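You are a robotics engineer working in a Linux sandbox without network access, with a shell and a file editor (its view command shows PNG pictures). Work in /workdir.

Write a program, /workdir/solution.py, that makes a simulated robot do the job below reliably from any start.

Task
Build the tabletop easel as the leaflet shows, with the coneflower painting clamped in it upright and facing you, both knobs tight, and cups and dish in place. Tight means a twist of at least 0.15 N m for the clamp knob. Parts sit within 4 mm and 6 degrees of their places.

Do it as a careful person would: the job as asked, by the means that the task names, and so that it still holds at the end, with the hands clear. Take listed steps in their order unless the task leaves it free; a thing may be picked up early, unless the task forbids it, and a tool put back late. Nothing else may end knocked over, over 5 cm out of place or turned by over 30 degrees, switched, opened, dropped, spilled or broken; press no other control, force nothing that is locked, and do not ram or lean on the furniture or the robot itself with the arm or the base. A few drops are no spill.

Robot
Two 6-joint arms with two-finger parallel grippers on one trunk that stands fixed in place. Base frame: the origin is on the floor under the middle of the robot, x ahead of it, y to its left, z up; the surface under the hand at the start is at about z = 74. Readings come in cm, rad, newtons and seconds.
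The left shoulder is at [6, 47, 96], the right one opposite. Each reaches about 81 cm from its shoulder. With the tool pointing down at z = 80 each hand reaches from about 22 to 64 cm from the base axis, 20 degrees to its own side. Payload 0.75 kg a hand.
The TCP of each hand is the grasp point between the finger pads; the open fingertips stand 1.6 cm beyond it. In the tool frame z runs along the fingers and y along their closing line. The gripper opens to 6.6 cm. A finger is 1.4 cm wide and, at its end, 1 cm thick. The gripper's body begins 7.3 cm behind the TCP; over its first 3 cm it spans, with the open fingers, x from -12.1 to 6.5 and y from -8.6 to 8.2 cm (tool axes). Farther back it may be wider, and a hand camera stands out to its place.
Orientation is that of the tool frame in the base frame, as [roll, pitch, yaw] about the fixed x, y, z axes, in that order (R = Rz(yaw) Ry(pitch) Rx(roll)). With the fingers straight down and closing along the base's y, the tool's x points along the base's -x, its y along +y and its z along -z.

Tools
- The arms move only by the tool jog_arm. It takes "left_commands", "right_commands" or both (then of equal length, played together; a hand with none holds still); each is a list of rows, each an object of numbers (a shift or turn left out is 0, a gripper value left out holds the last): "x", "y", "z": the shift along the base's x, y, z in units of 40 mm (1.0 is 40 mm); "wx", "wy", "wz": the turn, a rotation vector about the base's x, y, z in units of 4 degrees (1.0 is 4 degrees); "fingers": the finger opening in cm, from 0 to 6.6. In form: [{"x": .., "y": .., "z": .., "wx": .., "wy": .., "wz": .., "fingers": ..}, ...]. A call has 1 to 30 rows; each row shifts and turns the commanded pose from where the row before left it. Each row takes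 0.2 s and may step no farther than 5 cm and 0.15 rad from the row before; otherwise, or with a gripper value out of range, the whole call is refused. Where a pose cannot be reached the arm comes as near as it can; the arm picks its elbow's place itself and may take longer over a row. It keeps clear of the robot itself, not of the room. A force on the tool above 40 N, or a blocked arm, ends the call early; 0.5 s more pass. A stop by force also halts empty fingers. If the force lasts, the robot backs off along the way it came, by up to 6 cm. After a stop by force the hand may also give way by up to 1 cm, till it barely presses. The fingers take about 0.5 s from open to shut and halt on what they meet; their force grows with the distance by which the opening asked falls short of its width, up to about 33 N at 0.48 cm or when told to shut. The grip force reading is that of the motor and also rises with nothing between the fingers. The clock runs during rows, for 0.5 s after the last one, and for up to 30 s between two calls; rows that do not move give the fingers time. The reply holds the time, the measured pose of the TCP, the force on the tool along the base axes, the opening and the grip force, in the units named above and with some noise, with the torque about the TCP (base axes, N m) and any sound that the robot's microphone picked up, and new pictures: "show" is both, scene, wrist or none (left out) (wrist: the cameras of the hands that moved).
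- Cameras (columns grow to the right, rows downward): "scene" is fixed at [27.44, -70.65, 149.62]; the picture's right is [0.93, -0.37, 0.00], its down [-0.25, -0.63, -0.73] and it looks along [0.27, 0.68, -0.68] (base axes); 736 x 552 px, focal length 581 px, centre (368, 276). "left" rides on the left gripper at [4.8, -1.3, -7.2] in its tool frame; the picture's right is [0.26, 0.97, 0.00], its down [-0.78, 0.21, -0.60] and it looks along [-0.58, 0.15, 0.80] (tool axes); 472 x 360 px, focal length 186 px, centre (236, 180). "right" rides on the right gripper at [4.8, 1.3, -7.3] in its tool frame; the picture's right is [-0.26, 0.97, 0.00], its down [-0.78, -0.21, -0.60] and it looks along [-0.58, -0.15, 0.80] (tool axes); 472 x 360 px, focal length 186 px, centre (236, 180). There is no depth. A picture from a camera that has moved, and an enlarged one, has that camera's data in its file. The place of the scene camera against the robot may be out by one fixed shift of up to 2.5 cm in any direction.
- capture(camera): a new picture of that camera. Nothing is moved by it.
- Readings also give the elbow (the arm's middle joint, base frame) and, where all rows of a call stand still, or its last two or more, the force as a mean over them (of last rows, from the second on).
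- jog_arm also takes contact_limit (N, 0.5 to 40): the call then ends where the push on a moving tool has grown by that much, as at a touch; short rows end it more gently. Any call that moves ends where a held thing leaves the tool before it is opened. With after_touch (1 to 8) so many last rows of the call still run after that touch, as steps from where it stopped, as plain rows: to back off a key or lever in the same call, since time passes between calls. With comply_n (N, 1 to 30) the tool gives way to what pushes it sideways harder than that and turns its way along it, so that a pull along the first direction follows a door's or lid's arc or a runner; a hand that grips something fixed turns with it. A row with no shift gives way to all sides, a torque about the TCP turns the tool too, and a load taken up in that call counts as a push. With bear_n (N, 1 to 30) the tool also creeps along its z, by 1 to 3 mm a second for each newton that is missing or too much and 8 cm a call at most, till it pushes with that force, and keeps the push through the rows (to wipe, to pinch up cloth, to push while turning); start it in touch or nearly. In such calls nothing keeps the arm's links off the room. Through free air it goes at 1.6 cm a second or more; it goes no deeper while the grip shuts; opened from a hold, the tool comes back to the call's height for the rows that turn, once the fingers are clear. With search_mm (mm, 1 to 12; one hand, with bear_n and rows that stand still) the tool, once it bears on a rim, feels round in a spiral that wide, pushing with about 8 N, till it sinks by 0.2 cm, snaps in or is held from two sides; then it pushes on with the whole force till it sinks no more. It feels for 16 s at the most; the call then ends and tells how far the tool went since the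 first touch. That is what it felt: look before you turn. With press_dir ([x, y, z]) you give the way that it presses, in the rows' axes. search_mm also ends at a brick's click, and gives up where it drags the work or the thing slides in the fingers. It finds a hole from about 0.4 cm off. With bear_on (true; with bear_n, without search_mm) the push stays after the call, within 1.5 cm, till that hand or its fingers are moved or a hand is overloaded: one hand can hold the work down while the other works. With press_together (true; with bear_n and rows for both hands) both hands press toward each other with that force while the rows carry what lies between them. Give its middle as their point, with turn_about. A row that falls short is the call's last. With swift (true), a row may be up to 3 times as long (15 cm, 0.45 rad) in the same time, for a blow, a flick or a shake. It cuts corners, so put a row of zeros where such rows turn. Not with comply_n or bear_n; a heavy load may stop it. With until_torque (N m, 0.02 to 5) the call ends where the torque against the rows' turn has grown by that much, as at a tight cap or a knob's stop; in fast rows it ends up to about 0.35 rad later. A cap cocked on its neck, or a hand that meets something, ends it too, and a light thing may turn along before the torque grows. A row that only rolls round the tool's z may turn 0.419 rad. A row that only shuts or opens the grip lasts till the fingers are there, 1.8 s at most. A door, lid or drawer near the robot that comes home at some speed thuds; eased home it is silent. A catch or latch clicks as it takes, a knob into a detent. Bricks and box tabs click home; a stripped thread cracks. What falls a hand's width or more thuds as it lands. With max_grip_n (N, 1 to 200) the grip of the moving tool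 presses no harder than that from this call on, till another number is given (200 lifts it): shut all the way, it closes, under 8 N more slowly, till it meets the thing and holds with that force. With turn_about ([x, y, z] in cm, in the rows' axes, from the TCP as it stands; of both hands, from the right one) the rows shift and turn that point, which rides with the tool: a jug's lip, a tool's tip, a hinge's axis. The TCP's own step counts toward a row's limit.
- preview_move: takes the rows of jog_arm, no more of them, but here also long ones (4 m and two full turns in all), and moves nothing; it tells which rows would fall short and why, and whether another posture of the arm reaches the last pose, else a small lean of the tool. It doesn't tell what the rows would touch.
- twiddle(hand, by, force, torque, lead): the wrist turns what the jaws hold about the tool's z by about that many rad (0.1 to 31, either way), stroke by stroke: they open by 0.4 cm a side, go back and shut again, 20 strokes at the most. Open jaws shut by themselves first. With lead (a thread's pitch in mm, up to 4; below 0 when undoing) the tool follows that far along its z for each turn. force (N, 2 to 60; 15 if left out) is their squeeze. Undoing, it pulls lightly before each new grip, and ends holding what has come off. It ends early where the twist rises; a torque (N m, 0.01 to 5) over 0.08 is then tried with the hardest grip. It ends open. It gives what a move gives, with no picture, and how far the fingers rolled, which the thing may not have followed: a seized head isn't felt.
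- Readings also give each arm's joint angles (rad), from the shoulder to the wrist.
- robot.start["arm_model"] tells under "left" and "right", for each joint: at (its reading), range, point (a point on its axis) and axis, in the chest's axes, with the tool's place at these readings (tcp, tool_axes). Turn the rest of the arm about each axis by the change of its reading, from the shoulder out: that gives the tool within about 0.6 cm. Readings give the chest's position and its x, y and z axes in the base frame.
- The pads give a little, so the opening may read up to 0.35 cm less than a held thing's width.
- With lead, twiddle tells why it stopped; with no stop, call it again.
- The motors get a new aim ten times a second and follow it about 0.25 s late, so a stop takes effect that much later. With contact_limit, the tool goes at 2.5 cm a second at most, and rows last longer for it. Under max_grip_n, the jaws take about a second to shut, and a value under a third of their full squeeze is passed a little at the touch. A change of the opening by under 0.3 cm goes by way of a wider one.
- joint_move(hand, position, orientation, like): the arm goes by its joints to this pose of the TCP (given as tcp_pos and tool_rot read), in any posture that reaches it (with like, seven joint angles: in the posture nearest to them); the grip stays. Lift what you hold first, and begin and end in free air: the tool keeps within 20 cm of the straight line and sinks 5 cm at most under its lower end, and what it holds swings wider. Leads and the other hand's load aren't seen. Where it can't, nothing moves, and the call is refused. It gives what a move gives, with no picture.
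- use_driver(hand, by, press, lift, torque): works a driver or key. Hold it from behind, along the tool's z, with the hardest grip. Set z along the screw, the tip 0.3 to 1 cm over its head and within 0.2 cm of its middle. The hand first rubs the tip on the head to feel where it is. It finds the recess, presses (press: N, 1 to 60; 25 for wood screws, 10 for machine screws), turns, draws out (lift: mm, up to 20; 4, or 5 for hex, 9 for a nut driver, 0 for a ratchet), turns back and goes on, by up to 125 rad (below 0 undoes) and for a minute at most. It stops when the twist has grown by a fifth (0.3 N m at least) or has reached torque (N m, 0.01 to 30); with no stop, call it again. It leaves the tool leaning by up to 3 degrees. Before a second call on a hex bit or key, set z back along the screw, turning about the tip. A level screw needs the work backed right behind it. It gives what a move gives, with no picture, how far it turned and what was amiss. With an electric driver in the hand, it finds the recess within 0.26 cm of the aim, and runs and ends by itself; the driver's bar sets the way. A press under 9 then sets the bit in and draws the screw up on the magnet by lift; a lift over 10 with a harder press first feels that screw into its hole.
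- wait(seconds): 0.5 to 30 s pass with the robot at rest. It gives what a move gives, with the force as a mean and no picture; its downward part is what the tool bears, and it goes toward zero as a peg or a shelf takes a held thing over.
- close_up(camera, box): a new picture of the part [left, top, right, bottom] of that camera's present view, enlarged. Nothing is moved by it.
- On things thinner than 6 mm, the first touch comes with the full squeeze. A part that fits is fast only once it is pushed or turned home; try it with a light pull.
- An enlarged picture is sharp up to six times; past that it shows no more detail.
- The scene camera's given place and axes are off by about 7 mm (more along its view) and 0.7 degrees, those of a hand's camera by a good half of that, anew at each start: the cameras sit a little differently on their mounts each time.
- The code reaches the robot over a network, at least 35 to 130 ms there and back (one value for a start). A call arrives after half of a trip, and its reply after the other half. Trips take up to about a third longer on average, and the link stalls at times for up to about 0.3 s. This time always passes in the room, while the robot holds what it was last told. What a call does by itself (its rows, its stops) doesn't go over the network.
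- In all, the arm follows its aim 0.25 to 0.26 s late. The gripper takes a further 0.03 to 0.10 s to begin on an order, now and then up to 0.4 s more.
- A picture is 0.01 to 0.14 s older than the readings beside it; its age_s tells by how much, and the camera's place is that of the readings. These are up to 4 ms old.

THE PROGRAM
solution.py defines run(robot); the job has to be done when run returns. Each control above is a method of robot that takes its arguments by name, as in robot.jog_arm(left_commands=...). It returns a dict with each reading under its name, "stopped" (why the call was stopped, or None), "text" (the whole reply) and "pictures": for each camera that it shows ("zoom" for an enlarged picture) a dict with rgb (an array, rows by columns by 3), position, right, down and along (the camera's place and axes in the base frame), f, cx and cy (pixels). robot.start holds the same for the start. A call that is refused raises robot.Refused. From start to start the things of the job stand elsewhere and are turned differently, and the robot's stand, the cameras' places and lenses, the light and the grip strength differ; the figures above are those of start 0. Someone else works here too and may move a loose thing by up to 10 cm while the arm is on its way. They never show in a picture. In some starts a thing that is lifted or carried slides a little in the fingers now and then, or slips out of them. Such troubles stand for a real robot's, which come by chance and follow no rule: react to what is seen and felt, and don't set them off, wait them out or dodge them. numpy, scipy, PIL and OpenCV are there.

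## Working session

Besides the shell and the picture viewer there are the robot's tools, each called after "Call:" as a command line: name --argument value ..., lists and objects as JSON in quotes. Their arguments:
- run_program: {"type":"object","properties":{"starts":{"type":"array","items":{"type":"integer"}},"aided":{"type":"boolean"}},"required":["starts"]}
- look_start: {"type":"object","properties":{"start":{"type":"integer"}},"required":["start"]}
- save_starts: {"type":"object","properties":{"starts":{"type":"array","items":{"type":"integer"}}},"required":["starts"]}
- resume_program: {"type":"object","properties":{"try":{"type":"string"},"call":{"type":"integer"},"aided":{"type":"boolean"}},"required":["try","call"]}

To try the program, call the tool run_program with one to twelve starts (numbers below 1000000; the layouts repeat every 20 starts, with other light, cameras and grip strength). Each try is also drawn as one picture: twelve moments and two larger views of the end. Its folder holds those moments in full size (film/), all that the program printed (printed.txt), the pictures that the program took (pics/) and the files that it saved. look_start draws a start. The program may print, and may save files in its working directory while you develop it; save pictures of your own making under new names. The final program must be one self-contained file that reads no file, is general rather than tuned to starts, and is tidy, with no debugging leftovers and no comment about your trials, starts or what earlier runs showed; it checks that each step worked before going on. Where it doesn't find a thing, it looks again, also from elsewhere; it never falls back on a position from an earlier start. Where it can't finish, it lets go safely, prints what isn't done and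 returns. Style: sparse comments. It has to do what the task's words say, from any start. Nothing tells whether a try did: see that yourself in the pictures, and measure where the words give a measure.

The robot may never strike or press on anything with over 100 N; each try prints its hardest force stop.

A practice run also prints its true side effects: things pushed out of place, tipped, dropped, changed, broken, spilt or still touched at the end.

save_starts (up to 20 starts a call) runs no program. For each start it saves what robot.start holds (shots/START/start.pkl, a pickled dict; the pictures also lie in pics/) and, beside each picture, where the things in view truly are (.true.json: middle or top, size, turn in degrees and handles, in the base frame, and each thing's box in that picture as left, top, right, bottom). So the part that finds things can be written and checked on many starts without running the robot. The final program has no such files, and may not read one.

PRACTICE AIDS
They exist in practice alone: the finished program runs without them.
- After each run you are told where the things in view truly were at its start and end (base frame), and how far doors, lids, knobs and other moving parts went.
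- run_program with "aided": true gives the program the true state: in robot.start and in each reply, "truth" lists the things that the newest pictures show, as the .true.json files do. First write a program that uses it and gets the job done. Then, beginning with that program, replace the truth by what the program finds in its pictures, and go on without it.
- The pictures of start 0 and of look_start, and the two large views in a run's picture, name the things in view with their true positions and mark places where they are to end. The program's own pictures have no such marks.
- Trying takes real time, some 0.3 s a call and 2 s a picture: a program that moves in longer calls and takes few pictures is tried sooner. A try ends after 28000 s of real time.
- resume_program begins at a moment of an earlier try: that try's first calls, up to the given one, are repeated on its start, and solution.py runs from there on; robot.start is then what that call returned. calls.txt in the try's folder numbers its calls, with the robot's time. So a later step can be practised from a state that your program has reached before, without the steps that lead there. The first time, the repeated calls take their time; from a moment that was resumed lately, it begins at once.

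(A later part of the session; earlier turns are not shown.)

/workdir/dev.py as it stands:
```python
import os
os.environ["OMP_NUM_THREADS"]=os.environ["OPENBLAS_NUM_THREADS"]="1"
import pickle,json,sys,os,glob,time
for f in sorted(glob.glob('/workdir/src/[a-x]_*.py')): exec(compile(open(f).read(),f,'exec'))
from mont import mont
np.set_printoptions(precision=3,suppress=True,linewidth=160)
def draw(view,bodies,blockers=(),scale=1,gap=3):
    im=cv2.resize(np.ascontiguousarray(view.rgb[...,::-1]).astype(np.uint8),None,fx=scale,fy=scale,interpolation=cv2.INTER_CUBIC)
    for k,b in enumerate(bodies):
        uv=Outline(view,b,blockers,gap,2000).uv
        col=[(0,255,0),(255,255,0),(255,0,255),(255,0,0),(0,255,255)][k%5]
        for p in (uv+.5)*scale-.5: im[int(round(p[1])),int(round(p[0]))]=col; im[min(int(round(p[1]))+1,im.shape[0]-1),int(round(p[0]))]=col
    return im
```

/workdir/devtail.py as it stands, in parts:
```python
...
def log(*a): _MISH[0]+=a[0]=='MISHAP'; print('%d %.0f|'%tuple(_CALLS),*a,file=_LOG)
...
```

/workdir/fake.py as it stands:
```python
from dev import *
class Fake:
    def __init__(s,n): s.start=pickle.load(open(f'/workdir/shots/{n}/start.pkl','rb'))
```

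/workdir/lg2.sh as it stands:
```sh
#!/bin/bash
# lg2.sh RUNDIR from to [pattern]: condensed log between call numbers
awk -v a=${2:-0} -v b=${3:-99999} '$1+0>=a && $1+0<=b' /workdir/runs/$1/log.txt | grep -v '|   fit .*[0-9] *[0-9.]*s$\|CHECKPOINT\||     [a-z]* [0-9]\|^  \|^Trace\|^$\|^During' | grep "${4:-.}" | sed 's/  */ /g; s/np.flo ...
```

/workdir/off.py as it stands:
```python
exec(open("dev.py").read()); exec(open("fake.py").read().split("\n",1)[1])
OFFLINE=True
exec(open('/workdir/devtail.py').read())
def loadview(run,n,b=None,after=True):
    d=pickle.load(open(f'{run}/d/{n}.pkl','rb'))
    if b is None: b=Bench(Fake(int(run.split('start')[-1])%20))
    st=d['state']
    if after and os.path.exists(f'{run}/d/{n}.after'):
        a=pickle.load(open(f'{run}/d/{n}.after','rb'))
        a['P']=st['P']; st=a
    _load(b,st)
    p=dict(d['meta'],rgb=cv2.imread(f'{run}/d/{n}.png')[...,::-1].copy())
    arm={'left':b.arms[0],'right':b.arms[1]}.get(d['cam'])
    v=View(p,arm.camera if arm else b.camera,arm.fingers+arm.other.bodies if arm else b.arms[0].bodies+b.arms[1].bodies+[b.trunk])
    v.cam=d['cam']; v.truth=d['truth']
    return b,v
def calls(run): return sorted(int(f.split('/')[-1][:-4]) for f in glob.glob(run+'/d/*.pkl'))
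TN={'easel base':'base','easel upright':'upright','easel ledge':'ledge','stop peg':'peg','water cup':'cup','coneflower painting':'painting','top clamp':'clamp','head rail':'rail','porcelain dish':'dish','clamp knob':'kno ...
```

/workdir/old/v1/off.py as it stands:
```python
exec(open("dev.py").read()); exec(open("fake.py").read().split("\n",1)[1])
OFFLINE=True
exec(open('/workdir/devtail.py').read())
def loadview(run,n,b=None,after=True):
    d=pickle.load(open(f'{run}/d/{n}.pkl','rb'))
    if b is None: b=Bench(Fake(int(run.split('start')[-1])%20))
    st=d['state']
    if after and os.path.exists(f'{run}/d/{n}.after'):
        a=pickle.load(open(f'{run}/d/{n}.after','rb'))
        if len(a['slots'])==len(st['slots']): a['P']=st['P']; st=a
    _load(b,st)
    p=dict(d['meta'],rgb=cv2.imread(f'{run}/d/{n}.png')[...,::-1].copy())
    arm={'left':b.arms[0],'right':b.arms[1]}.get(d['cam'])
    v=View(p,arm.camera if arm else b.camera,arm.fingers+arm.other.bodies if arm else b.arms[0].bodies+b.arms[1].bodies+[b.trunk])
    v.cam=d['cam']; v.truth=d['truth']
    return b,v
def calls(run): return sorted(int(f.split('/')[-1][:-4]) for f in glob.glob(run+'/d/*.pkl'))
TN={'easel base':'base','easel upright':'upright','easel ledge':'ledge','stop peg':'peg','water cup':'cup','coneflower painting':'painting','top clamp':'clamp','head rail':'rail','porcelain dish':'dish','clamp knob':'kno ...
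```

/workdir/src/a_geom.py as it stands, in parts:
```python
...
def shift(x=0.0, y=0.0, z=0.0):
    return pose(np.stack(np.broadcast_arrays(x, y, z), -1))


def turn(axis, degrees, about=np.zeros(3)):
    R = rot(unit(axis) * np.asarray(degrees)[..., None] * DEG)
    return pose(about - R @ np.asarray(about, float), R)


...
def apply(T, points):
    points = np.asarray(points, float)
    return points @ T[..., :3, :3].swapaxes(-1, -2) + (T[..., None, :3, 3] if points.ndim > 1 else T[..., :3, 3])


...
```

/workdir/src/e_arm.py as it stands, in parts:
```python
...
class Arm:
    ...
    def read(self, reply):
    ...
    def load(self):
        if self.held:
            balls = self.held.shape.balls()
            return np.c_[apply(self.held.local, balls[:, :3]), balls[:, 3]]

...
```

```bash
cd /workdir; cat > t38.py <<'E'
exec(open("off.py").read())
run='runs/'+sys.argv[1]; lo,hi=int(sys.argv[2]),int(sys.argv[3]); last=None
L={int(l.split()[0]):l.split('HEIGHT')[1].split()[0] for l in open(run+'/log.txt') if 'HEIGHT' in l}
for n in calls(run):
    if lo<=n<=hi and n in L:
        tr=pickle.load(open(f'{run}/d/{n}.pkl','rb'))['truth']
        g=lambda nm:sorted([t for t in tr if TN.get(t['name'])==nm],key=lambda t:-t['centre'][1])
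        bs=g('base')
        if bs: B=shift(*bs[0]['centre'])@turn(Z,bs[0]['yaw']+90); print(n,L[n],'pegs',*[apply(inv(B),np.array(t['centre']))[[0,2]].round(1) for t in g('peg')],'ledge',*[apply(inv(B),np.array(t['centre'])).round(1) for t in g('ledge')],'up',*[apply(inv(B),np.array(t['centre']))[2].round(1) for t in g('upright')])
E
for s in 11 14 5; do echo == $s; python t38.py 023_start$s 600 1150; grep "strokes\|holding" runs/023_start$s/log.txt | head -4 | cut -c1-120; done; grep STROKE runs/023_start14/log.txt | head -12 | cut -c1-140
```

```text
== 11
666 0.592 pegs [3.  5.6] [2.8 5.6] ledge [3.  0.  7.5] up 11.5 11.5
687 0.511 pegs [3.  5.6] [2.8 5.6] ledge [ 3.  -0.1  7.5] up 11.5 11.5
706 0.424 pegs [2.9 5.6] [2.7 5.6] ledge [ 2.9 -0.1  7.5] up 11.5 11.5
729 0.437 pegs [2.9 5.6] [2.6 5.6] ledge [ 2.9 -0.1  7.5] up 11.5 11.5
753 0.366 pegs [2.9 5.6] [2.6 5.6] ledge [ 2.9 -0.1  7.5] up 11.5 11.5
775 0.365 pegs [2.7 5.6] [2.7 5.7] ledge [2.9 0.1 7.5] up 11.5 11.5
796 0.296 pegs [2.7 5.6] [2.7 5.7] ledge [2.9 0.1 7.5] up 11.5 11.5
816 0.199 pegs [2.7 5.6] [2.7 5.7] ledge [2.9 0.1 7.4] up 11.5 11.5
840 0.161 pegs [2.7 5.6] [2.7 5.7] ledge [2.9 0.2 7.4] up 11.5 11.5
864 0.092 pegs [2.7 5.6] [2.6 5.7] ledge [3.  0.1 7.4] up 11.5 11.5
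888 0.069 pegs [2.6 5.7] [2.5 5.7] ledge [2.9 0.1 7.4] up 11.5 11.5
940 0.593 pegs [2.6 5.7] [2.5 5.7] ledge [2.9 0.1 7.4] up 11.5 11.5
962 0.519 pegs [2.5 5.7] [2.4 5.7] ledge [2.9 0.1 7.4] up 11.5 11.5
983 0.396 pegs [2.4 5.7] [2.2 5.7] ledge [ 2.9 -0.   7.4] up 11.5 11.5
1004 0.312 pegs [2.3 5.7] [1.9 5.6] ledge [2.8 0.  7.3] up 11.5 11.5
1023 0.206 pegs [2.1 5.7] [1.7 5.5] ledge [2.8 0.  7.2] up 11.5 11.5
1041 0.102 pegs [1.8 5.6] [1.6 5.1] ledge [2.8 0.  7.2] up 11.5 11.5
1063 0.015 pegs [1.6 5.4] [-0.1  0.5] ledge [2.7 0.  6.7] up 11.5 11.5
1086 -0.002 pegs [1.5 5.3] [-0.1  0.5] ledge [2.7 0.  6.7] up 11.5 11.5
655 1052|    strokes left 120 [ 0.84  0.22 -0.5 ]
664 1092|    holding down right [ 0.24  0.04 -0.97] -1.0279964101820838 [-6.7 -7.3 17.5]
742 1285|    strokes left 120 [ 0.84  0.22 -0.5 ]
751 1313|    holding down right [ 0.18  0.02 -0.98] -1.0204880763492383 [-5.9 -4.6 23.3]
== 14
668 0.513 pegs [2.8 5.6] [2.9 5.6] ledge [2.9 0.  7.5] up 11.5 11.5
690 0.454 pegs [2.8 5.6] [2.9 5.6] ledge [ 2.9 -0.1  7.5] up 11.5 11.5
707 0.503 pegs [2.8 5.6] [2.9 5.6] ledge [ 3.  -0.1  7.5] up 11.5 11.5
779 0.395 pegs [2.8 5.6] [2.9 5.6] ledge [ 3.  -0.1  7.5] up 11.5 11.5
799 0.291 pegs [2.8 5.7] [2.9 5.6] ledge [3.  0.  7.5] up 11.5 11.5
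819 0.275 pegs [2.6 5.7] [2.8 5.6] ledge [2.9 0.1 7.5] up 11.5 11.5
873 0.160 pegs [2.6 5.7] [2.8 5.6] ledge [2.9 0.1 7.5] up 11.5 11.5
895 0.122 pegs [2.6 5.7] [2.9 5.6] ledge [2.9 0.  7.5] up 11.5 11.5
916 0.023 pegs [2.5 5.7] [2.8 5.6] ledge [2.9 0.1 7.4] up 11.5 11.5
941 0.009 pegs [2.6 5.7] [2.8 5.6] ledge [2.9 0.  7.4] up 11.5 11.5
1004 0.582 pegs [2.6 5.7] [2.8 5.6] ledge [2.9 0.1 7.4] up 11.5 11.5
1023 0.509 pegs [2.5 5.7] [2.8 5.6] ledge [3.  0.1 7.4] up 11.5 11.5
1042 0.409 pegs [2.4 5.7] [2.7 5.7] ledge [2.9 0.1 7.4] up 11.5 11.5
1061 0.305 pegs [2.3 5.7] [2.6 5.7] ledge [2.9 0.1 7.4] up 11.5 11.5
1080 0.202 pegs [2.1 5.7] [2.5 5.7] ledge [2.9 0.1 7.4] up 11.5 11.5
1098 0.102 pegs [2.  5.7] [2.3 5.7] ledge [ 2.9 -0.1  7.3] up 11.5 11.5
1119 0.003 pegs [1.8 5.6] [2.1 5.7] ledge [ 2.8 -0.   7.2] up 11.5 11.5
1140 -0.018 pegs [1.6 5.2] [1.8 5.6] ledge [ 2.8 -0.   7.2] up 11.5 11.5
658 1034|    strokes left 120 [ 0.84  0.22 -0.5 ]
666 1083|    holding down right [ 0.14  0.03 -0.99] -1.0269880463053482 [-6.7 -9.9 23.9]
723 1226|    strokes left 120 [ 0.84  0.22 -0.5 ]
759 1265|    strokes left 120 [ 0.84  0.22 -0.5 ]
== 5
720 0.580 pegs [2.9 5.6] [2.9 5.6] ledge [2.8 0.  7.5] up 11.5 11.5
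740 0.500 pegs [2.9 5.6] [3.  5.6] ledge [2.8 0.  7.5] up 11.5 11.5
760 0.382 pegs [2.9 5.6] [3.  5.6] ledge [2.9 0.  7.5] up 11.5 11.5
776 0.299 pegs [2.9 5.6] [3.  5.6] ledge [2.9 0.  7.5] up 11.5 11.5
797 0.219 pegs [3.  5.6] [3.  5.6] ledge [ 2.9 -0.1  7.5] up 11.5 11.5
815 0.079 pegs [2.9 5.6] [2.9 5.6] ledge [ 2.8 -0.1  7.5] up 11.5 11.5
836 0.022 pegs [2.9 5.6] [2.9 5.6] ledge [2.8 0.  7.5] up 11.5 11.5
859 -0.014 pegs [2.9 5.6] [2.9 5.6] ledge [2.8 0.  7.5] up 11.5 11.5
880 -0.047 pegs [2.9 5.6] [2.9 5.6] ledge [2.8 0.1 7.5] up 11.5 11.5
929 0.589 pegs [2.9 5.6] [2.9 5.6] ledge [2.8 0.1 7.5] up 11.5 11.5
946 0.527 pegs [2.9 5.6] [2.9 5.6] ledge [2.8 0.1 7.5] up 11.5 11.5
969 0.407 pegs [2.9 5.6] [3.  5.6] ledge [2.9 0.  7.5] up 11.5 11.5
991 0.301 pegs [2.9 5.6] [3.  5.6] ledge [2.9 0.  7.5] up 11.5 11.5
1008 0.186 pegs [2.9 5.6] [3.  5.6] ledge [2.9 0.  7.5] up 11.5 11.5
1030 0.081 pegs [2.9 5.6] [3.  5.6] ledge [2.9 0.  7.5] up 11.5 11.5
1052 -0.008 pegs [2.9 5.6] [3.  5.6] ledge [2.8 0.  7.5] up 11.5 11.5
1074 -0.030 pegs [2.9 5.6] [3.  5.6] ledge [2.9 0.  7.5] up 11.5 11.5
711 1030|    strokes left 120 [ 0.84  0.22 -0.5 ]
718 1071|    holding down right [-0.02  0.19 -0.98] -1.1052769913300153 [-11.5 -18.3  19.5]
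922 1543|    strokes right 120 [-0.22  0.84 -0.5 ]
927 1563|    holding down left [ 0.21 -0.01 -0.98] -1.063990588698232 [-1.   0.3 15.7]
673 1096|    STROKE [ 0.03 -0.13  0.1  -0.   -0.    0.01] [-14.6   6.1   0.1] twist 0.23 roll 0.08 gap 2.41
680 1115|    STROKE [-0.   -0.09 -0.02 -0.   -0.01 -0.  ] [-13.9   6.    0.8] twist 0.23 roll -0.04 gap 2.56
687 1135|    STROKE [ 0.23 -0.1   0.1   0.    0.01  0.  ] [-15.7   7.3   0.5] twist 0.24 roll 0.07 gap 2.58
693 1151|    STROKE [ 0.14 -0.08  0.09 -0.    0.    0.  ] [-14.9   6.6  -3.5] twist 0.31 roll 0.05 gap 2.40
699 1169|    STROKE [ 0.06 -0.02  0.17 -0.   -0.    0.  ] [-14.2   6.7   0.1] twist 0.23 roll -0.05 gap 2.56
704 1185|    STROKE [-0.05 -0.05  0.04 -0.01 -0.01 -0.  ] [-15.    7.3  -1.3] twist 0.21 roll -0.12 gap 2.55
784 1352|    STROKE [-0.11 -0.08 -0.03 -0.   -0.01 -0.  ] [-15.1   7.2  -0.2] twist 0.23 roll -0.14 gap 2.44
791 1371|    STROKE [ 0.02 -0.18  0.04  0.   -0.    0.  ] [-15.5   6.1  -0.4] twist 0.28 roll -0.04 gap 2.59
796 1387|    STROKE [ 0.03 -0.03 -0.01 -0.   -0.   -0.  ] [-14.7   7.6  -1.9] twist 0.24 roll -0.05 gap 2.57
802 1403|    STROKE [ 0.06 -0.    0.02 -0.   -0.   -0.  ] [-14.9   7.5  -2.1] twist 0.25 roll -0.05 gap 2.43
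809 1422|    STROKE [ 0.18 -0.1   0.18  0.    0.01  0.  ] [-16.5   7.1   0.7] twist 0.25 roll 0.10 gap 2.57
816 1441|    STROKE [ 0.13 -0.02  0.04 -0.   -0.   -0.  ] [-15.6   6.6   0.2] twist 0.26 roll -0.03 gap 2.50
```

```bash
cd /workdir; for s in 1 5 11 14 19; do echo == $s; awk '/strokes/{printf "\n%s %s: ",$4,$5} /STROKE/{for(i=1;i<=NF;i++) if($i=="twist") printf "%d ",$(i+1)*100} /HEIGHT/{printf "[%.2f] ",$4}' runs/023_start$s/log.txt; echo; done; sed -n 1,3p /dev/null; grep -A1 STROKE runs/023_start5/log.txt | grep yaw | cut -c1-40 | tr '\n' ' ' | sed 's/  */ /g'
```

```text
== 1

left 60: [0.57] 21 19 21 21 21 20 [0.50] 24 23 18 21 23 17 [0.40] 24 24 21 21 26 22 [0.32] 23 23 19 23 22 -9 [0.20] 22 23 25 24 22 22 [0.10] 23 21 23 20 25 25 [0.03] 52 56 59 53 56 44 [0.01] 
right 120: [0.57] 32 33 31 [0.50] 35 34 28 [0.40] 33 37 35 [0.34] 25 31 28 [0.23] 30 31 26 [0.10] 30 30 43 [0.02] 55 56 53 [0.01] 
== 5

left 120: [0.58] 21 19 27 [0.50] 25 20 22 [0.38] 24 26 21 [0.30] 25 26 20 [0.22] 20 19 16 [0.08] 24 20 77 [0.02] 32 28 53 [-0.01] 62 40 37 [-0.05] 
right 120: [0.59] 23 27 22 [0.53] 25 22 20 [0.41] 24 23 22 [0.30] 25 22 26 [0.19] 24 19 18 [0.08] 13 30 34 [-0.01] 38 56 50 [-0.03] 
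== 11

left 120: [0.59] 25 31 27 [0.51] 32 24 26 [0.42] 28 22 25 [0.44] 
left 120: [0.37] 30 31 28 [0.36] 24 30 25 [0.30] 28 27 53 [0.20] 53 55 63 [0.16] 60 60 65 [0.09] 69 70 72 [0.07] 
right 120: [0.59] 35 27 32 [0.52] 30 32 32 [0.40] 28 31 32 [0.31] 33 28 32 [0.21] 30 33 28 [0.10] 31 28 67 [0.01] 71 76 75 [-0.00] 
== 14

left 120: [0.51] 23 23 24 [0.45] 31 23 21 [0.50] 
left 120: 
left 120: 
left 120: [0.40] 23 28 24 [0.29] 25 25 26 [0.28] 
left 120: [0.16] 23 27 28 [0.12] 26 28 61 [0.02] 31 55 54 [0.01] 
right 120: [0.58] 32 28 28 [0.51] 33 28 1 [0.41] 32 36 38 [0.30] 31 31 31 [0.20] 32 32 34 [0.10] 30 34 78 [0.00] 52 53 42 [-0.02] 
== 19

left 120: [0.62] 23 26 27 [0.51] 20 21 27 [0.41] 23 23 27 [0.33] 28 23 24 [0.22] 26 26 26 [0.12] 21 26 55 [0.03] 46 41 56 [0.00] 
821 1349| yaw [-17.0] 827 1364| yaw [-135.0] 835 1383| yaw [107.0] 844 1402| yaw [48.0] 850 1418| yaw [47.0] 858 1436| yaw [-32.0] 865 1452| yaw [-32.0] 871 1468| yaw [-35.0] 879 1487| yaw [-36.0] 1014 1785| yaw [10.0] 1020 1801| yaw [-111.0] 1028 1819| yaw [129.0] 1036 1835| yaw [10.0] 1044 1854| yaw [-111.0] 1050 1870| yaw [144.0] 1058 1886| yaw [58.0] 1066 1904| yaw [-12.0] 1072 1919| yaw [-13.0] 
```

```bash
cd /workdir; awk '$1>=494 && $1<=503' runs/023_start1/moves.txt | cut -c1-150;  W=170 ./lg2.sh 023_start1 462 530 | head -24; W=150 ./lg2.sh 023_start1 1800 2300 "CHECK peg\|MISHAP\|STEP" | head -20; awk '$1>=397 && $1<=403' runs/023_start14/moves.txt | cut -c1-150;  ls runs/023_start14/d | grep png | sed 's/.png//' | sort -n | awk '$1>=394 && $1<=404' | tr '\n' ' '
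```

```text
496 jog_arm ('r', [0.63, 0.91, 0.48, 0.44, 1.56, -0.86], [0.63, 0.86, 0.5, 0.44, 1.54, -0.86], [11.5, 9.0, 3.8], 0.29) 
497 jog_arm ('r', [0.63, 0.89, 0.52, 0.44, 1.53, -0.86], [0.63, 0.85, 0.54, 0.45, 1.51, -0.87], [18.3, 13.1, 9.5], 0.32) 
498 jog_arm ('r', [0.63, 0.89, 0.51, 0.44, 1.53, -0.86], [0.63, 0.88, 0.49, 0.44, 1.54, -0.86], [-17.0, -12.1, -1.6], 0.32) 
499 jog_arm ('r', [0.63, 0.89, 0.51, 0.44, 1.53, -0.86], [0.63, 0.88, 0.49, 0.44, 1.54, -0.86], [-3.1, -1.7, -1.4], 1.23) 
500 jog_arm ('l', [-1.09, 0.28, 1.59, 0.46, 0.64, -0.41], [-1.09, 0.27, 1.59, 0.47, 0.63, -0.42], [-2.0, 3.1, 0.5], 6.59) 
501 jog_arm ('r', [0.63, 0.89, 0.51, 0.44, 1.53, -0.86], [0.63, 0.88, 0.49, 0.44, 1.54, -0.86], [0.1, 0.0, 0.1], 2.22) 
502 jog_arm ('l', [0.0, -1.0, 2.14, -0.0, 1.3, 0.0], [0.0, -1.01, 2.15, -0.0, 1.3, 0.0], [3.3, -2.3, 4.7], 6.59) 
503 jog_arm ('r', [-0.03, -1.01, 2.17, 0.02, 1.29, -0.02], [-0.0, -1.01, 2.15, -0.0, 1.29, 0.0], [1.6, -2.5, 5.0], 2.22) 
462 677| gap 0.29 for 0.40
467 684| PLAN painting [('2.0', 'r', 'NoneType')]
467 684| hold right [-0.01 2.95 10.17] z [ 0. 0.5 -0.87] y [-1. 0. 0.] q [ 1.39 0.42 1.8 -1.76 0.58 -1.66]
477 700| sight 5 doubt 0.028 off [-0.04 0.8 1.91] [-0.04 0.83 1.21] [ 3.67 -0.06 -0.03]
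484 705| sight 5 doubt 0.027 off [ 0.04 -0.07 0.58] [-0.03 -0.07 0.62] [-0.2 0.13 -0.4 ]
495 715| sight 5 doubt 0.026 off [-0.06 0.1 1.43] [-0.04 0.1 1.34] [ 0.5 -0.63 0.08]
496 719| entered to 0.65 [0.04 0.05] [11.5 9. 3.8]
497 721| push to -0.50: -0.01 [0.1 0.1] [18.3 13.1 9.5]
499 724| MISHAP the right arm cannot follow a line
509 737| SITE 0.9774089864691196 0.3589626148441484
509 737| STEP painting 0
509 737| SITE 0.9774089864691196 0.3589626148441484
509 737| STEP clamp 0
509 737| PLAN clamp [('9.8', 'r', 'tuple'), ('inf', 'l', 'NoneType'), ('inf', 'r', 'NoneType')]
509 737| hold right [-0.2 0. 1.15] z [ 0. -0. -1.] y [1. 0. 0.] q [ 0.32 0.71 1.24 -0.15 1.33 0.77]
520 760| closing, off by [-0.05 -0.06 0.09] [ 2.2 0.2 -4.5]
521 761| gap 3.33 for 3.40
524 763| PLAN clamp [('6.5', 'r', 'tuple'), ('inf', 'r', 'NoneType')]
524 763| hold right [-0.2 -0.03 1.03] z [ 0. 0. -1.] y [ 1. -0. 0.] q [ 0.3 0.74 1.33 -0.16 1.21 0.77]
524 763| to [-0.2 4. 0.85] z [ 0. -0.97 -0.26] y [1. 0. 0.]
1805 3696| STEP cup 1
1842 3752| STEP cup -1
1907 3820| CHECK peg 0.6148137497199431 [-0.04 0.03 0.08 1.61 -7.8 -5.72]
1910 3820| CHECK peg 0.290761500136254 [ 0.11 -0.02 0.12 0.4 -7.41 -4.38]
1910 3820| MISHAP a part has come out of its place
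2098 4306| MISHAP no peg was found
2283 4778| MISHAP no peg was found
399 jog_arm ('l', [-0.13, 0.44, 2.01, -0.04, 0.67, -0.22], [-0.13, 0.44, 2.01, -0.05, 0.66, -0.22], [-1.8, 0.0, 4.8], 2.96) 
400 jog_arm ('l', [-0.13, 0.45, 2.01, -0.04, 0.65, -0.23], [-0.13, 0.44, 2.0, -0.05, 0.65, -0.23], [-5.5, 1.1, 3.2], 2.96) 
401 jog_arm ('l', [-0.13, 0.45, 2.01, -0.04, 0.66, -0.23], [-0.13, 0.42, 2.01, -0.04, 0.66, -0.22], [8.1, -0.8, -5.6], 2.96) 
402 jog_arm ('l', [-0.13, 0.5, 1.94, -0.04, 0.71, -0.18], [-0.11, 0.53, 1.87, -0.04, 0.71, -0.2], [6.8, 0.0, 2.8], 2.95) 
403 jog_arm ('l', [-0.12, 0.5, 1.94, -0.04, 0.7, -0.17], [-0.13, 0.5, 1.94, -0.04, 0.71, -0.18], [7.9, 0.7, 0.9], 3.96) 
394 396 397 398 
```

```bash
cd /workdir && wc -l src/*.py && cat build.sh && cat ed.py && free -m && cat src/a_geom.py src/b_parts.py
```

```text
   346 src/a_geom.py
    95 src/b_parts.py
   223 src/c_vision.py
   182 src/d_find.py
   306 src/e_arm.py
   266 src/f_bench.py
   619 src/g_handling.py
   324 src/h_build.py
    11 src/x_run.py
  2372 total
#!/bin/bash
# build.sh            -> final solution ; build.sh main.py [extra line] -> dev build
cd /workdir
if [ -z "$1" ]; then cat src/[a-x]_*.py | grep -v "#DEV" > solution.py; else
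{ echo 'import os as _o; _o.environ["OMP_NUM_THREADS"]=_o.environ["OPENBLAS_NUM_THREADS"]="1"'; cat src/[a-x]_*.py devtail.py; echo "$2"; cat $1; } > solution.py; fi
python -m py_compile solution.py
def sub(f,a,b,n=1):
    f='/workdir/src/'+[x for x in __import__('os').listdir('/workdir/src') if x.startswith(f)][0]
    s=open(f).read(); assert s.count(a)>=1,(f,a); open(f,'w').write(s.replace(a,b) if n==0 else s.replace(a,b,n))
def cut(f,a,z,b):
    """replace from a up to (not incl.) z"""
    f='/workdir/src/'+[x for x in __import__('os').listdir('/workdir/src') if x.startswith(f)][0]
    s=open(f).read(); i=s.index(a); j=len(s) if z is None else s.index(z,i+1); open(f,'w').write(s[:i]+b+s[j:])
               total        used        free      shared  buff/cache   available
Mem:            3987         368        3239          13         634        3618
Swap:              0           0           0
"""Builds the tabletop easel. Lengths are in cm, poses are 4 x 4 matrices in a world tied to the board."""
import contextlib
import functools
import itertools

import cv2
import numpy as np
from numpy.linalg import inv, norm
from scipy.sparse.csgraph import dijkstra
from scipy.spatial import ConvexHull
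from scipy.spatial.transform import Rotation

X, Y, Z = np.eye(3)
EYE = np.eye(4)
DEG = np.pi / 180
RANDOM = np.random.default_rng(0)
cv2.setNumThreads(1)


class Mishap(Exception):
    """A step did not work out and has to be tried again."""


# ---------------------------------------------------------------- geometry

def first(row):
    return row[0]


def unit(v):
    return np.asarray(v, float) / (norm(v, axis=-1, keepdims=True) + 1e-12)


def skew(v):
    return np.cross(np.eye(3), np.asarray(v, float)[..., None, :])


def rot(vec):
    angle = norm(vec, axis=-1)[..., None, None]
    k = skew(vec) / (angle + 1e-12)
    return np.eye(3) + np.sin(angle) * k + (1 - np.cos(angle)) * k @ k


def rotvec(R):
    return Rotation.from_matrix(R[:3, :3]).as_rotvec()


def pose(p=(0, 0, 0), R=np.eye(3)):
    T = np.zeros(np.broadcast_shapes(np.shape(p)[:-1], R.shape[:-2]) + (4, 4))
    T[..., :3, :3], T[..., :3, 3], T[..., 3, 3] = R, p, 1
    return T


def shift(x=0.0, y=0.0, z=0.0):
    return pose(np.stack(np.broadcast_arrays(x, y, z), -1))


def turn(axis, degrees, about=np.zeros(3)):
    R = rot(unit(axis) * np.asarray(degrees)[..., None] * DEG)
    return pose(about - R @ np.asarray(about, float), R)


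def facing(z, y):
    """The rotation with this z axis and its y axis as near as can be to y."""
    z = unit(z)
    x = unit(np.cross(y, z))
    return np.stack(np.broadcast_arrays(x, np.cross(z, x), z), -1)


def nudge(six):
    return pose(six[..., :3], rot(six[..., 3:]))


def offset(T):
    return np.r_[T[:3, 3], rotvec(T)]


def apply(T, points):
    points = np.asarray(points, float)
    return points @ T[..., :3, :3].swapaxes(-1, -2) + (T[..., None, :3, 3] if points.ndim > 1 else T[..., :3, 3])


def adjoint(T):
    A = np.zeros((6, 6))
    A[:3, :3] = A[3:, 3:] = T[:3, :3]
    A[:3, 3:] = skew(T[:3, 3]) @ T[:3, :3]
    return A


def apart(A, B):
    """Distance and angle in degrees between two poses."""
    cosine = (np.sum(A[..., :3, :3] * B[..., :3, :3], (-1, -2)) - 1) / 2
    return norm(A[..., :3, 3] - B[..., :3, 3], axis=-1), np.arccos(np.clip(cosine, -1, 1)) / DEG


def between(a, b):
    return np.arccos(np.clip(np.sum(unit(a) * unit(b), -1), -1, 1)) / DEG


def blend(A, B, t):
    return A @ nudge(offset(inv(A) @ B) * np.asarray(t)[..., None])


def swing(a, b):
    """The smallest rotation that takes direction a to direction b."""
    return rot(unit(np.cross(a, b) + 1e-9 * np.cross(a, (0.6, 0.8, 0.1))) * between(a, b)[..., None] * DEG)


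def heading(T):
    return np.arctan2(T[1, 0] - T[0, 1], T[0, 0] + T[1, 1]) / DEG


def box(xs, ys, zs):
    return np.array(list(itertools.product(xs, ys, zs)), float)


def prism(outline, zs):
    return np.array([(x, y, z) for x, y in outline for z in zs], float)


def lathe(profile, x=0.0, y=0.0, sides=24):
    angles = np.arange(sides) * 2 * np.pi / sides
    grow = 2 / (1 + np.cos(np.pi / sides))
    return np.array([(x + grow * r * np.cos(a), y + grow * r * np.sin(a), z) for r, z in profile for a in angles])


def octagon(hx, hy, cut):
    return [(sx * x, sy * y) for sx in (-1, 1) for sy in (-1, 1) for x, y in ((hx, hy - cut), (hx - cut, hy))]


class Convex:
    def __init__(self, corners):
        hull = ConvexHull(corners)
        self.corners = corners[hull.vertices]
        planes = hull.equations[np.unique(hull.equations.round(5) + 0.0, axis=0, return_index=True)[1]]
        self.n, self.d = planes[:, :3], planes[:, 3]
        self.centre, self.half = (corners.min(0) + corners.max(0)) / 2, np.ptp(corners, axis=0) / 2
        self.radius = norm(corners - self.centre, axis=1).max()
        self.round = self.half[0] if len(planes) > 12 and np.isclose(*self.half[:2]) else 0.0
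        edges = {}
        for i, (face, others) in enumerate(zip(hull.simplices, hull.neighbors)):
            for k, j in enumerate(others):
                n1, n2 = hull.equations[i, :3], hull.equations[j, :3]
                if n1 @ n2 < 0.9999:
                    edges[tuple(sorted(np.delete(face, k)))] = n1, n2
        self.edges = [(corners[a], corners[b], *edges[a, b]) for a, b in sorted(edges)]

    def depth(self, points):
        """Negative inside; outside, no more than the true distance."""
        return (points @ self.n.T + self.d).max(-1)

    def distance(self, points):
        """From the box or the cylinder that holds this solid."""
        out = np.abs(points - self.centre) - self.half + (self.round, self.round, 0)
        flat = np.hypot(*np.maximum(out[:, :2], 0).T) + np.minimum(out[:, :2].max(1), 0) - self.round
        return np.hypot(np.maximum(flat, 0), np.maximum(out[:, 2], 0)) + np.minimum(np.maximum(flat, out[:, 2]), 0)

    def span(self, eye, rays):
        """Where the rays eye + t * ray enter and leave."""
        rate = rays @ self.n.T
        t = -(self.n @ eye + self.d) / np.where(np.abs(rate) < 1e-9, 1e-9, rate)
        return np.where(rate <= -1e-9, t, -np.inf).max(1), np.where(rate > -1e-9, t, np.inf).min(1)

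    def balls(self):
        """Rows of centre and radius that fill the solid, and its corners."""
        r = self.half.min()
        grid = box(*(np.linspace(r - h, h - r, int(np.ceil(2 * (h - r) / max(1.5 * r, 1.3))) + 1) for h in self.half))
        corners = box(*[(-1, 1)] * 3) * (self.half - np.array((0.3, 0.3, 0)) * self.round)
        return np.vstack([np.c_[grid + self.centre, np.full(len(grid), r)], np.c_[corners + self.centre, np.zeros(8)]])


class Shape:
    """Convex solids less convex holes, with points along the edges that a camera may see."""

    def __init__(self, solids, holes=(), step=0.15, blur=0.02, keep=None, rough=False):
        self.blur, self.rough = blur, rough
        self.solids, self.holes = [Convex(c) for c in solids], [Convex(c) for c in holes]
        self.corners = np.vstack([s.corners for s in self.solids])
        self.centre = (self.corners.min(0) + self.corners.max(0)) / 2
        self.radius = norm(self.corners - self.centre, axis=1).max()
        if step:
            self.trace_edges(step, keep)

    def trace_edges(self, step, keep):
        rows = []
        for piece in self.solids + self.holes:
            for a, b, n1, n2 in piece.edges:
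                soft = n1 @ n2 > 0.6
                if not (soft and piece in self.holes):
                    count = int(norm(b - a) / step + 0.437) or 1
                    points = a + np.outer((np.arange(count) + 0.5) / count, b - a)
                    rows.append(np.c_[points, np.tile(np.r_[unit(b - a), n1, n2, soft], (count, 1))])
        rows = np.vstack(rows)
        P, along, n1 = rows[:, :3], rows[:, 3:6], rows[:, 6:9]
        ring = np.arange(12) * np.pi / 6 + 0.13
        filled = np.mean([self.inside(P + 0.02 * (np.cos(a) * n1 + np.sin(a) * np.cross(along, n1))) for a in ring], 0)
        rows = rows[np.where(rows[:, 12] > 0, filled < 0.55, np.abs(filled - 0.5) > 0.1) & (filled > 0) & (filled < 1)]
        rows = rows[keep(rows[:, :3])] if keep else rows
        self.P, self.along, self.n1, self.n2 = np.split(rows[:, :12], 4, axis=1)
        self.soft = rows[:, 12] > 0

    def balls(self):
        return np.vstack([s.balls() for s in self.solids])

    def inside(self, points):
        hit = np.any([s.depth(points) < 0 for s in self.solids], 0)
        for hole in self.holes:
            hit &= hole.depth(points) > 0
        return hit

    def hides(self, eye, points):
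        """Which points lie behind this shape as seen from eye (all in the shape's frame)."""
        rays = points - eye
        length = norm(rays, axis=1)
        rays = rays / length[:, None]
        hidden = np.zeros(len(points), bool)
        for solid in self.solids:
            to = solid.centre - eye
            near = np.flatnonzero(~hidden & (to @ to - (rays @ to) ** 2 < solid.radius ** 2))
            if len(near):
                t0, t1 = solid.span(eye, rays[near])
                t0, t1 = np.maximum(t0, 0.3), np.minimum(t1, length[near] - 0.01)
                near, t0, t1 = near[t1 > t0], t0[t1 > t0], t1[t1 > t0]
                through = t1 - t0
                for hole in self.holes if len(near) else ():
                    h0, h1 = hole.span(eye, rays[near])
                    through -= np.maximum(np.minimum(h1, t1) - np.maximum(h0, t0), 0)
                hidden[near] = through > 0.02
        return hidden


class Body:
    """A frame that may carry a shape and ride on a parent."""

    def __init__(self, name, shape=None, local=EYE, parent=None):
        self.name, self.shape, self.local, self.parent = name, shape, local, parent

    @property
    def T(self):
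        return self.local if self.parent is None else self.parent.T @ self.local

    @property
    def centre(self):
        return apply(self.T, self.shape.centre)

    def chain(self):
        return [self] + (self.parent.chain() if self.parent else [])

    def basis(self):
        """The twists, in its own axes, of its uncertain coordinates."""
        return np.eye(6)

    def move(self, step):
        self.local = self.local @ nudge(step)


def clearance(centres, radii, bodies, cap=3.0):
    """For each set of balls, how near it comes to the bodies."""
    flat, radii = centres.reshape(-1, 3), np.broadcast_to(radii, centres.shape[:-1]).ravel()
    gaps = np.full(len(flat), cap)
    if len(flat):
        low, high = (flat - radii[:, None] - cap).T.copy(), (flat + radii[:, None] + cap).T.copy()
        lowest, highest = low.min(1), high.max(1)
        for body in bodies:
            T = body.T
            corners = apply(T, body.shape.corners)
            a, b = corners.min(0), corners.max(0)
            if np.all(a < highest) and np.all(b > lowest):
                near = np.flatnonzero((low[2] < b[2]) & (high[1] > a[1]) & (low[1] < b[1]) & (high[0] > a[0])
                                      & (low[0] < b[0]) & (high[2] > a[2]))
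                local = (flat[near] - T[:3, 3]) @ T[:3, :3]
                for solid in body.shape.solids if len(near) else ():
                    gaps[near] = np.minimum(gaps[near], solid.distance(local) - radii[near])
    return gaps.reshape(centres.shape[:-1]).min(-1)


def hidden(eye, points, bodies):
    covered, rays = np.zeros(len(points), bool), unit(points - eye)
    for body in bodies:
        T = body.T
        to = apply(T, body.shape.centre) - eye
        near = np.flatnonzero(~covered & (to @ to - np.maximum(rays @ to, 0) ** 2 < body.shape.radius ** 2))
        if len(near):
            covered[near] = body.shape.hides((eye - T[:3, 3]) @ T[:3, :3], (points[near] - T[:3, 3]) @ T[:3, :3])
    return covered


# ---------------------------------------------------------------- what is known how well

def spread(cm, degrees):
    """A pose covariance from one or three figures each for shift and turn."""
    return np.diag(np.r_[np.broadcast_to(cm, 3), np.broadcast_to(degrees, 3) * DEG] ** 2)


class Belief:
    """The joint covariance of all uncertain bodies: the arms' errors, the cameras' mounts and the parts."""

    def __init__(self):
        self.slots, self.P = {}, np.zeros((0, 0))

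    def forget(self, body, cov, frame=None):
        if body not in self.slots:
            self.slots[body] = slice(len(self.P), len(self.P) + len(cov))
            self.P = np.pad(self.P, (0, len(cov)))
        self.P[self.slots[body]] = self.P[:, self.slots[body]] = 0
        self.loosen(body, cov, frame)

    def loosen(self, body, cov, frame=None):
        """Adds cov, given in the body's own axes or in those of a frame."""
        if frame is not None:
            to_body = adjoint(inv(body.T) @ frame)
            cov = to_body @ cov @ to_body.T
        self.P[self.slots[body], self.slots[body]] += cov

    def rates(self, body, other, frame):
        """How the body moves against the other, as a twist in frame, with each coordinate."""
        rates, back = np.zeros((6, len(self.P))), inv(frame)
        mine, theirs = body.chain(), other.chain() if other else []
        for link in set(mine) ^ set(theirs):
            if link in self.slots:
                rates[:, self.slots[link]] = (1 if link in mine else -1) * adjoint(back @ link.T) @ link.basis()
        return rates

    def attach(self, body, parent):
        """Lets the body ride on another parent from now on."""
        change = np.eye(len(self.P))
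        change[self.slots[body]] = self.rates(body, parent, body.T)
        self.P = change @ self.P @ change.T
        body.local, body.parent = (body.T if parent is None else inv(parent.T) @ body.T), parent

    def doubt(self, body, other, frame):
        rates = self.rates(body, other, frame)
        return np.sqrt(np.diag(rates @ self.P @ rates.T))

    def move(self, step):
        for body, slot in self.slots.items():
            if step[slot].any():
                body.move(step[slot])

    def save(self):
        return self.P.copy(), [(body, dict(vars(body))) for body in self.slots]

    def restore(self, saved):
        self.P = saved[0].copy()
        for body, state in saved[1]:
            vars(body).update(state)


# ---------------------------------------------------------------- the kit and the gripper
# Each part has x towards the easel's back, y to its left and z up, as it sits in the finished easel.

TABLE_Z, BOARD_Z = 74.0, 75.1
PLATE, SPAN, LEAN = 1.75, 5.5, 12.0
SOCKET, SHAFT, SHOULDER, STUD, PEG_HOLE = 3.65, 23.3, 23.55, 25.4, 6.5
FRAME = shift(2.19, 0, 2.24) @ turn(Y, LEAN)
SIDES = (1, -1)


def socket_block(y):
    top = apply(FRAME, box((-1.49, 1.49), (y - 1.785, y + 1.785), (SOCKET,)))
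    return np.vstack([top, top - np.outer(top[:, 2] - PLATE, FRAME[:3, 2] / FRAME[2, 2])])


def bar(xs, zs, half=8.8):
    return box(xs, (-half, half), zs)


def slots():
    return [box((-0.77, 0.77), (s * SPAN - 1.07, s * SPAN + 1.07), (0, 1.6)) for s in SIDES]


RESTS = ([box((-9.5, -2.5), (y - 0.39, y + 0.39), (0, 1.4)) for y in (28.72, 36.72)]
         + [box((x - 0.39, x + 0.39), (13.4, 21.4), (0, 0.8)) for x in (-10, 5)]
         + [box((-3.9, -1.72), (y - 0.39, y + 0.39), (0, 1.2)) for y in (-16, -31)]
         + [box((11.7, 13.5), (s * 3.5 - 0.9, s * 3.5 + 0.9), (0, 2.2)) for s in SIDES])
SHAPES = {
    'board': Shape([box((-16.5, 16.5), (-42, 42), (TABLE_Z - BOARD_Z, 0))], step=0.4, blur=0.2),
    'rests': Shape(RESTS, [lathe([(0.33, 0.5), (0.33, 2.2)], 12.6, s * 3.5) for s in SIDES], blur=0.05),
    'leaflet': Shape([box((0, 0.3), (-21, 21), (0, 29.7))], step=0.5, blur=0.2),
    'base': Shape([box((-9.65, 9.65), (-10.5, 10.5), (0, PLATE))] + [socket_block(s * SPAN) for s in SIDES],
                  [apply(FRAME @ shift(y=s * SPAN), bar((-0.72, 0.72), (0, SOCKET), 1.02)) for s in SIDES]
                  + [lathe([(2.19, PLATE - 0.7), (2.19, PLATE)], -6.365, s * 7.21) for s in SIDES]
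                  + [bar((-8.65, -4.08), (PLATE - 0.7, PLATE), 3.39)]),
    'upright': Shape([np.vstack([bar((-0.69, 0.69), (0, SHAFT), 0.99), bar((-0.48, 0.48), (SHOULDER,), 0.78)]),
                      lathe([(0.285, SHOULDER), (0.285, STUD)], sides=12)],
                     [apply(shift(z=PEG_HOLE) @ turn(Y, 90), lathe([(0.33, -0.7), (0.33, 0.7)], sides=16))], step=0.1),
    'peg': Shape([lathe([(0.62, 0), (0.7, 0.08), (0.7, 1.42), (0.62, 1.5)]),
                  lathe([(0.17, -2), (0.285, -1.82), (0.285, 0)], sides=16)], step=0.06),
    'ledge': Shape([bar((-3.6, 1.5), (0, 1.6)), bar((-3.6, -3.15), (1.6, 2.28)), bar((-1.9, -1.45), (1.6, 2.28))], slots()),
    'painting': Shape([bar((-0.2, 0.2), (0, 11), 8)]),
    'clamp': Shape([bar((-1.9, 1.5), (0, 1.6)), bar((-1.9, -1.45), (-0.7, 0))], slots()),
    'rail': Shape([bar((-1.2, 1.2), (0, 1.2), 7.5)], [lathe([(0.39, 0), (0.39, 1.2)], 0, s * SPAN, 16) for s in SIDES]),
    'knob': Shape([lathe([(1.25, 0.42), (1.34, 0.52), (1.34, 1.5), (1.25, 1.6)]), lathe([(0.75, 0), (0.75, 0.42)])],
                  [lathe([(0.32, 0), (0.32, 1.6)], sides=16)], step=0.1, blur=0.055, rough=True),
    'cup': Shape([lathe([(1.9, 0), (2.1, 0.2), (2.1, 3.6)])], [lathe([(1.95, 0.3), (1.95, 3.6)])], blur=0.05),
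    'dish': Shape([np.vstack([prism(octagon(2.2, 3.3, 0.3), (0.15, 1.62)), prism(octagon(2.07, 3.17, 0.26), (0, 1.75))])],
                  [box((-1.9, 1.9), (-3, 3), (0.3, 1.75))], blur=0.07,
                  keep=lambda P: (np.abs(P[:, :2]) > (2, 3.1)).any(1) ^ (P[:, 2] > 1.74)),
}


def tip_shape(side):
    """The edges of a finger that the hand's own camera sees."""
    wedge = np.vstack([box((-0.21, 0.815), (0.02, 0.08), (1.56,)), box((-2.51, 2.07), (0.636, 3.13), (-5,))])
    window = np.vstack([box((0.173,), (0.188, 0.932), (-0.265,)), box((-1.5, 1.136), (0.633, 3.133), (-5,))])

    def telling(P):
        inner = side * P[:, 1] < 0.04 + 0.094 * (1.56 - P[:, 2])
        near = P[:, 0] > 0.77 + 0.191 * (1.56 - P[:, 2])
        return (P[:, 2] > np.where(P[:, 0] < 0.17, -4.6, np.where(inner, -3.2, -2))) & (inner | near)

    return Shape([wedge * (1, side, 1)], [window * (1, side, 1)], step=0.08, keep=telling)


def finger_section(back):
    return box((-max(0.7, 0.25 + 0.36 * back), 0.7 + 0.22 * back + 0.9 * (back > 6)),
               (0.08 * min(back, 6.5) * (back > 2), np.clip(0.1 + 0.47 * back, 1, 3.2)), (1.6 - back,))


def gripper_shape(side):
    return Shape([box((-2.3, 2.3), (-7, 7), (-10, -7.5)), box((-2, 2), (-8.3, 8.3), (-10.3, -9)),
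                  box((-3.1, 3.1), (-3.9, 3.9), (-17, -7.8)), box((-12.1, -3), (-2.3, 2.3), (-14, -7.6)),
                  box((3, 6.5), (-2.7 * side, 0.1 * side), (-10, -7.4)), box((-2.7, 2.7), (-2.7, 2.7), (-23, -17))], step=None)


PAD = np.array((0, 0, 1.0))
CUTS = (0, 0.9, 1.9, 2.9, 4, 5.6, 7.2)
TIPS = {s: tip_shape(s) for s in SIDES}
FINGERS = {s: Shape([np.vstack([finger_section(a), finger_section(b)]) * (1, s, 1) for a, b in zip(CUTS, CUTS[1:])], step=None)
           for s in SIDES}
FINGER_BALLS = np.array([(*corner, 0) for back in CUTS for corner in finger_section(back)]
                        + [(*finger_section(b).mean(0), 0.2 * b) for b in (1.1, 2, 3.2, 4.7, 6.4)])
WRIST_BALLS = np.array([(0, 0, -20, 4.6)])
FOREARM_BALLS = np.array([(x, 0, 0, 4.8) for x in range(2, 30, 5)])
UPPER_ARM = Shape([box((-3, 7), (-4, 4), (0, 33))], step=None)
FOREARM = Shape([box((-3, 17), (-4.3, 4.3), (-3, 3)), box((17, 32), (-3.4, 3.4), (-2.8, 2.8))], step=None)
MOUNTS = {1: nudge(np.array((4.8, -1.3, -7.33, -0.5445, -0.4177, 1.2643))),
          -1: nudge(np.array((4.8, 1.3, -7.33, -0.4497, -0.5806, 1.759)))}
TRUNK = Shape([box((-30, 18), (-62, 62), (0, 84.5)), box((-30, -4), (-32, 32), (84, 160))], step=None)
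TABLE = Shape([box((-20.7, 46), (-70, 70), (-9, TABLE_Z - BOARD_Z))], step=None)
ROOM = Shape([box((-60, 46), (72, 90), (-9, 90)), box((26, 46), (-70, 70), (44, 90))], step=None)
```

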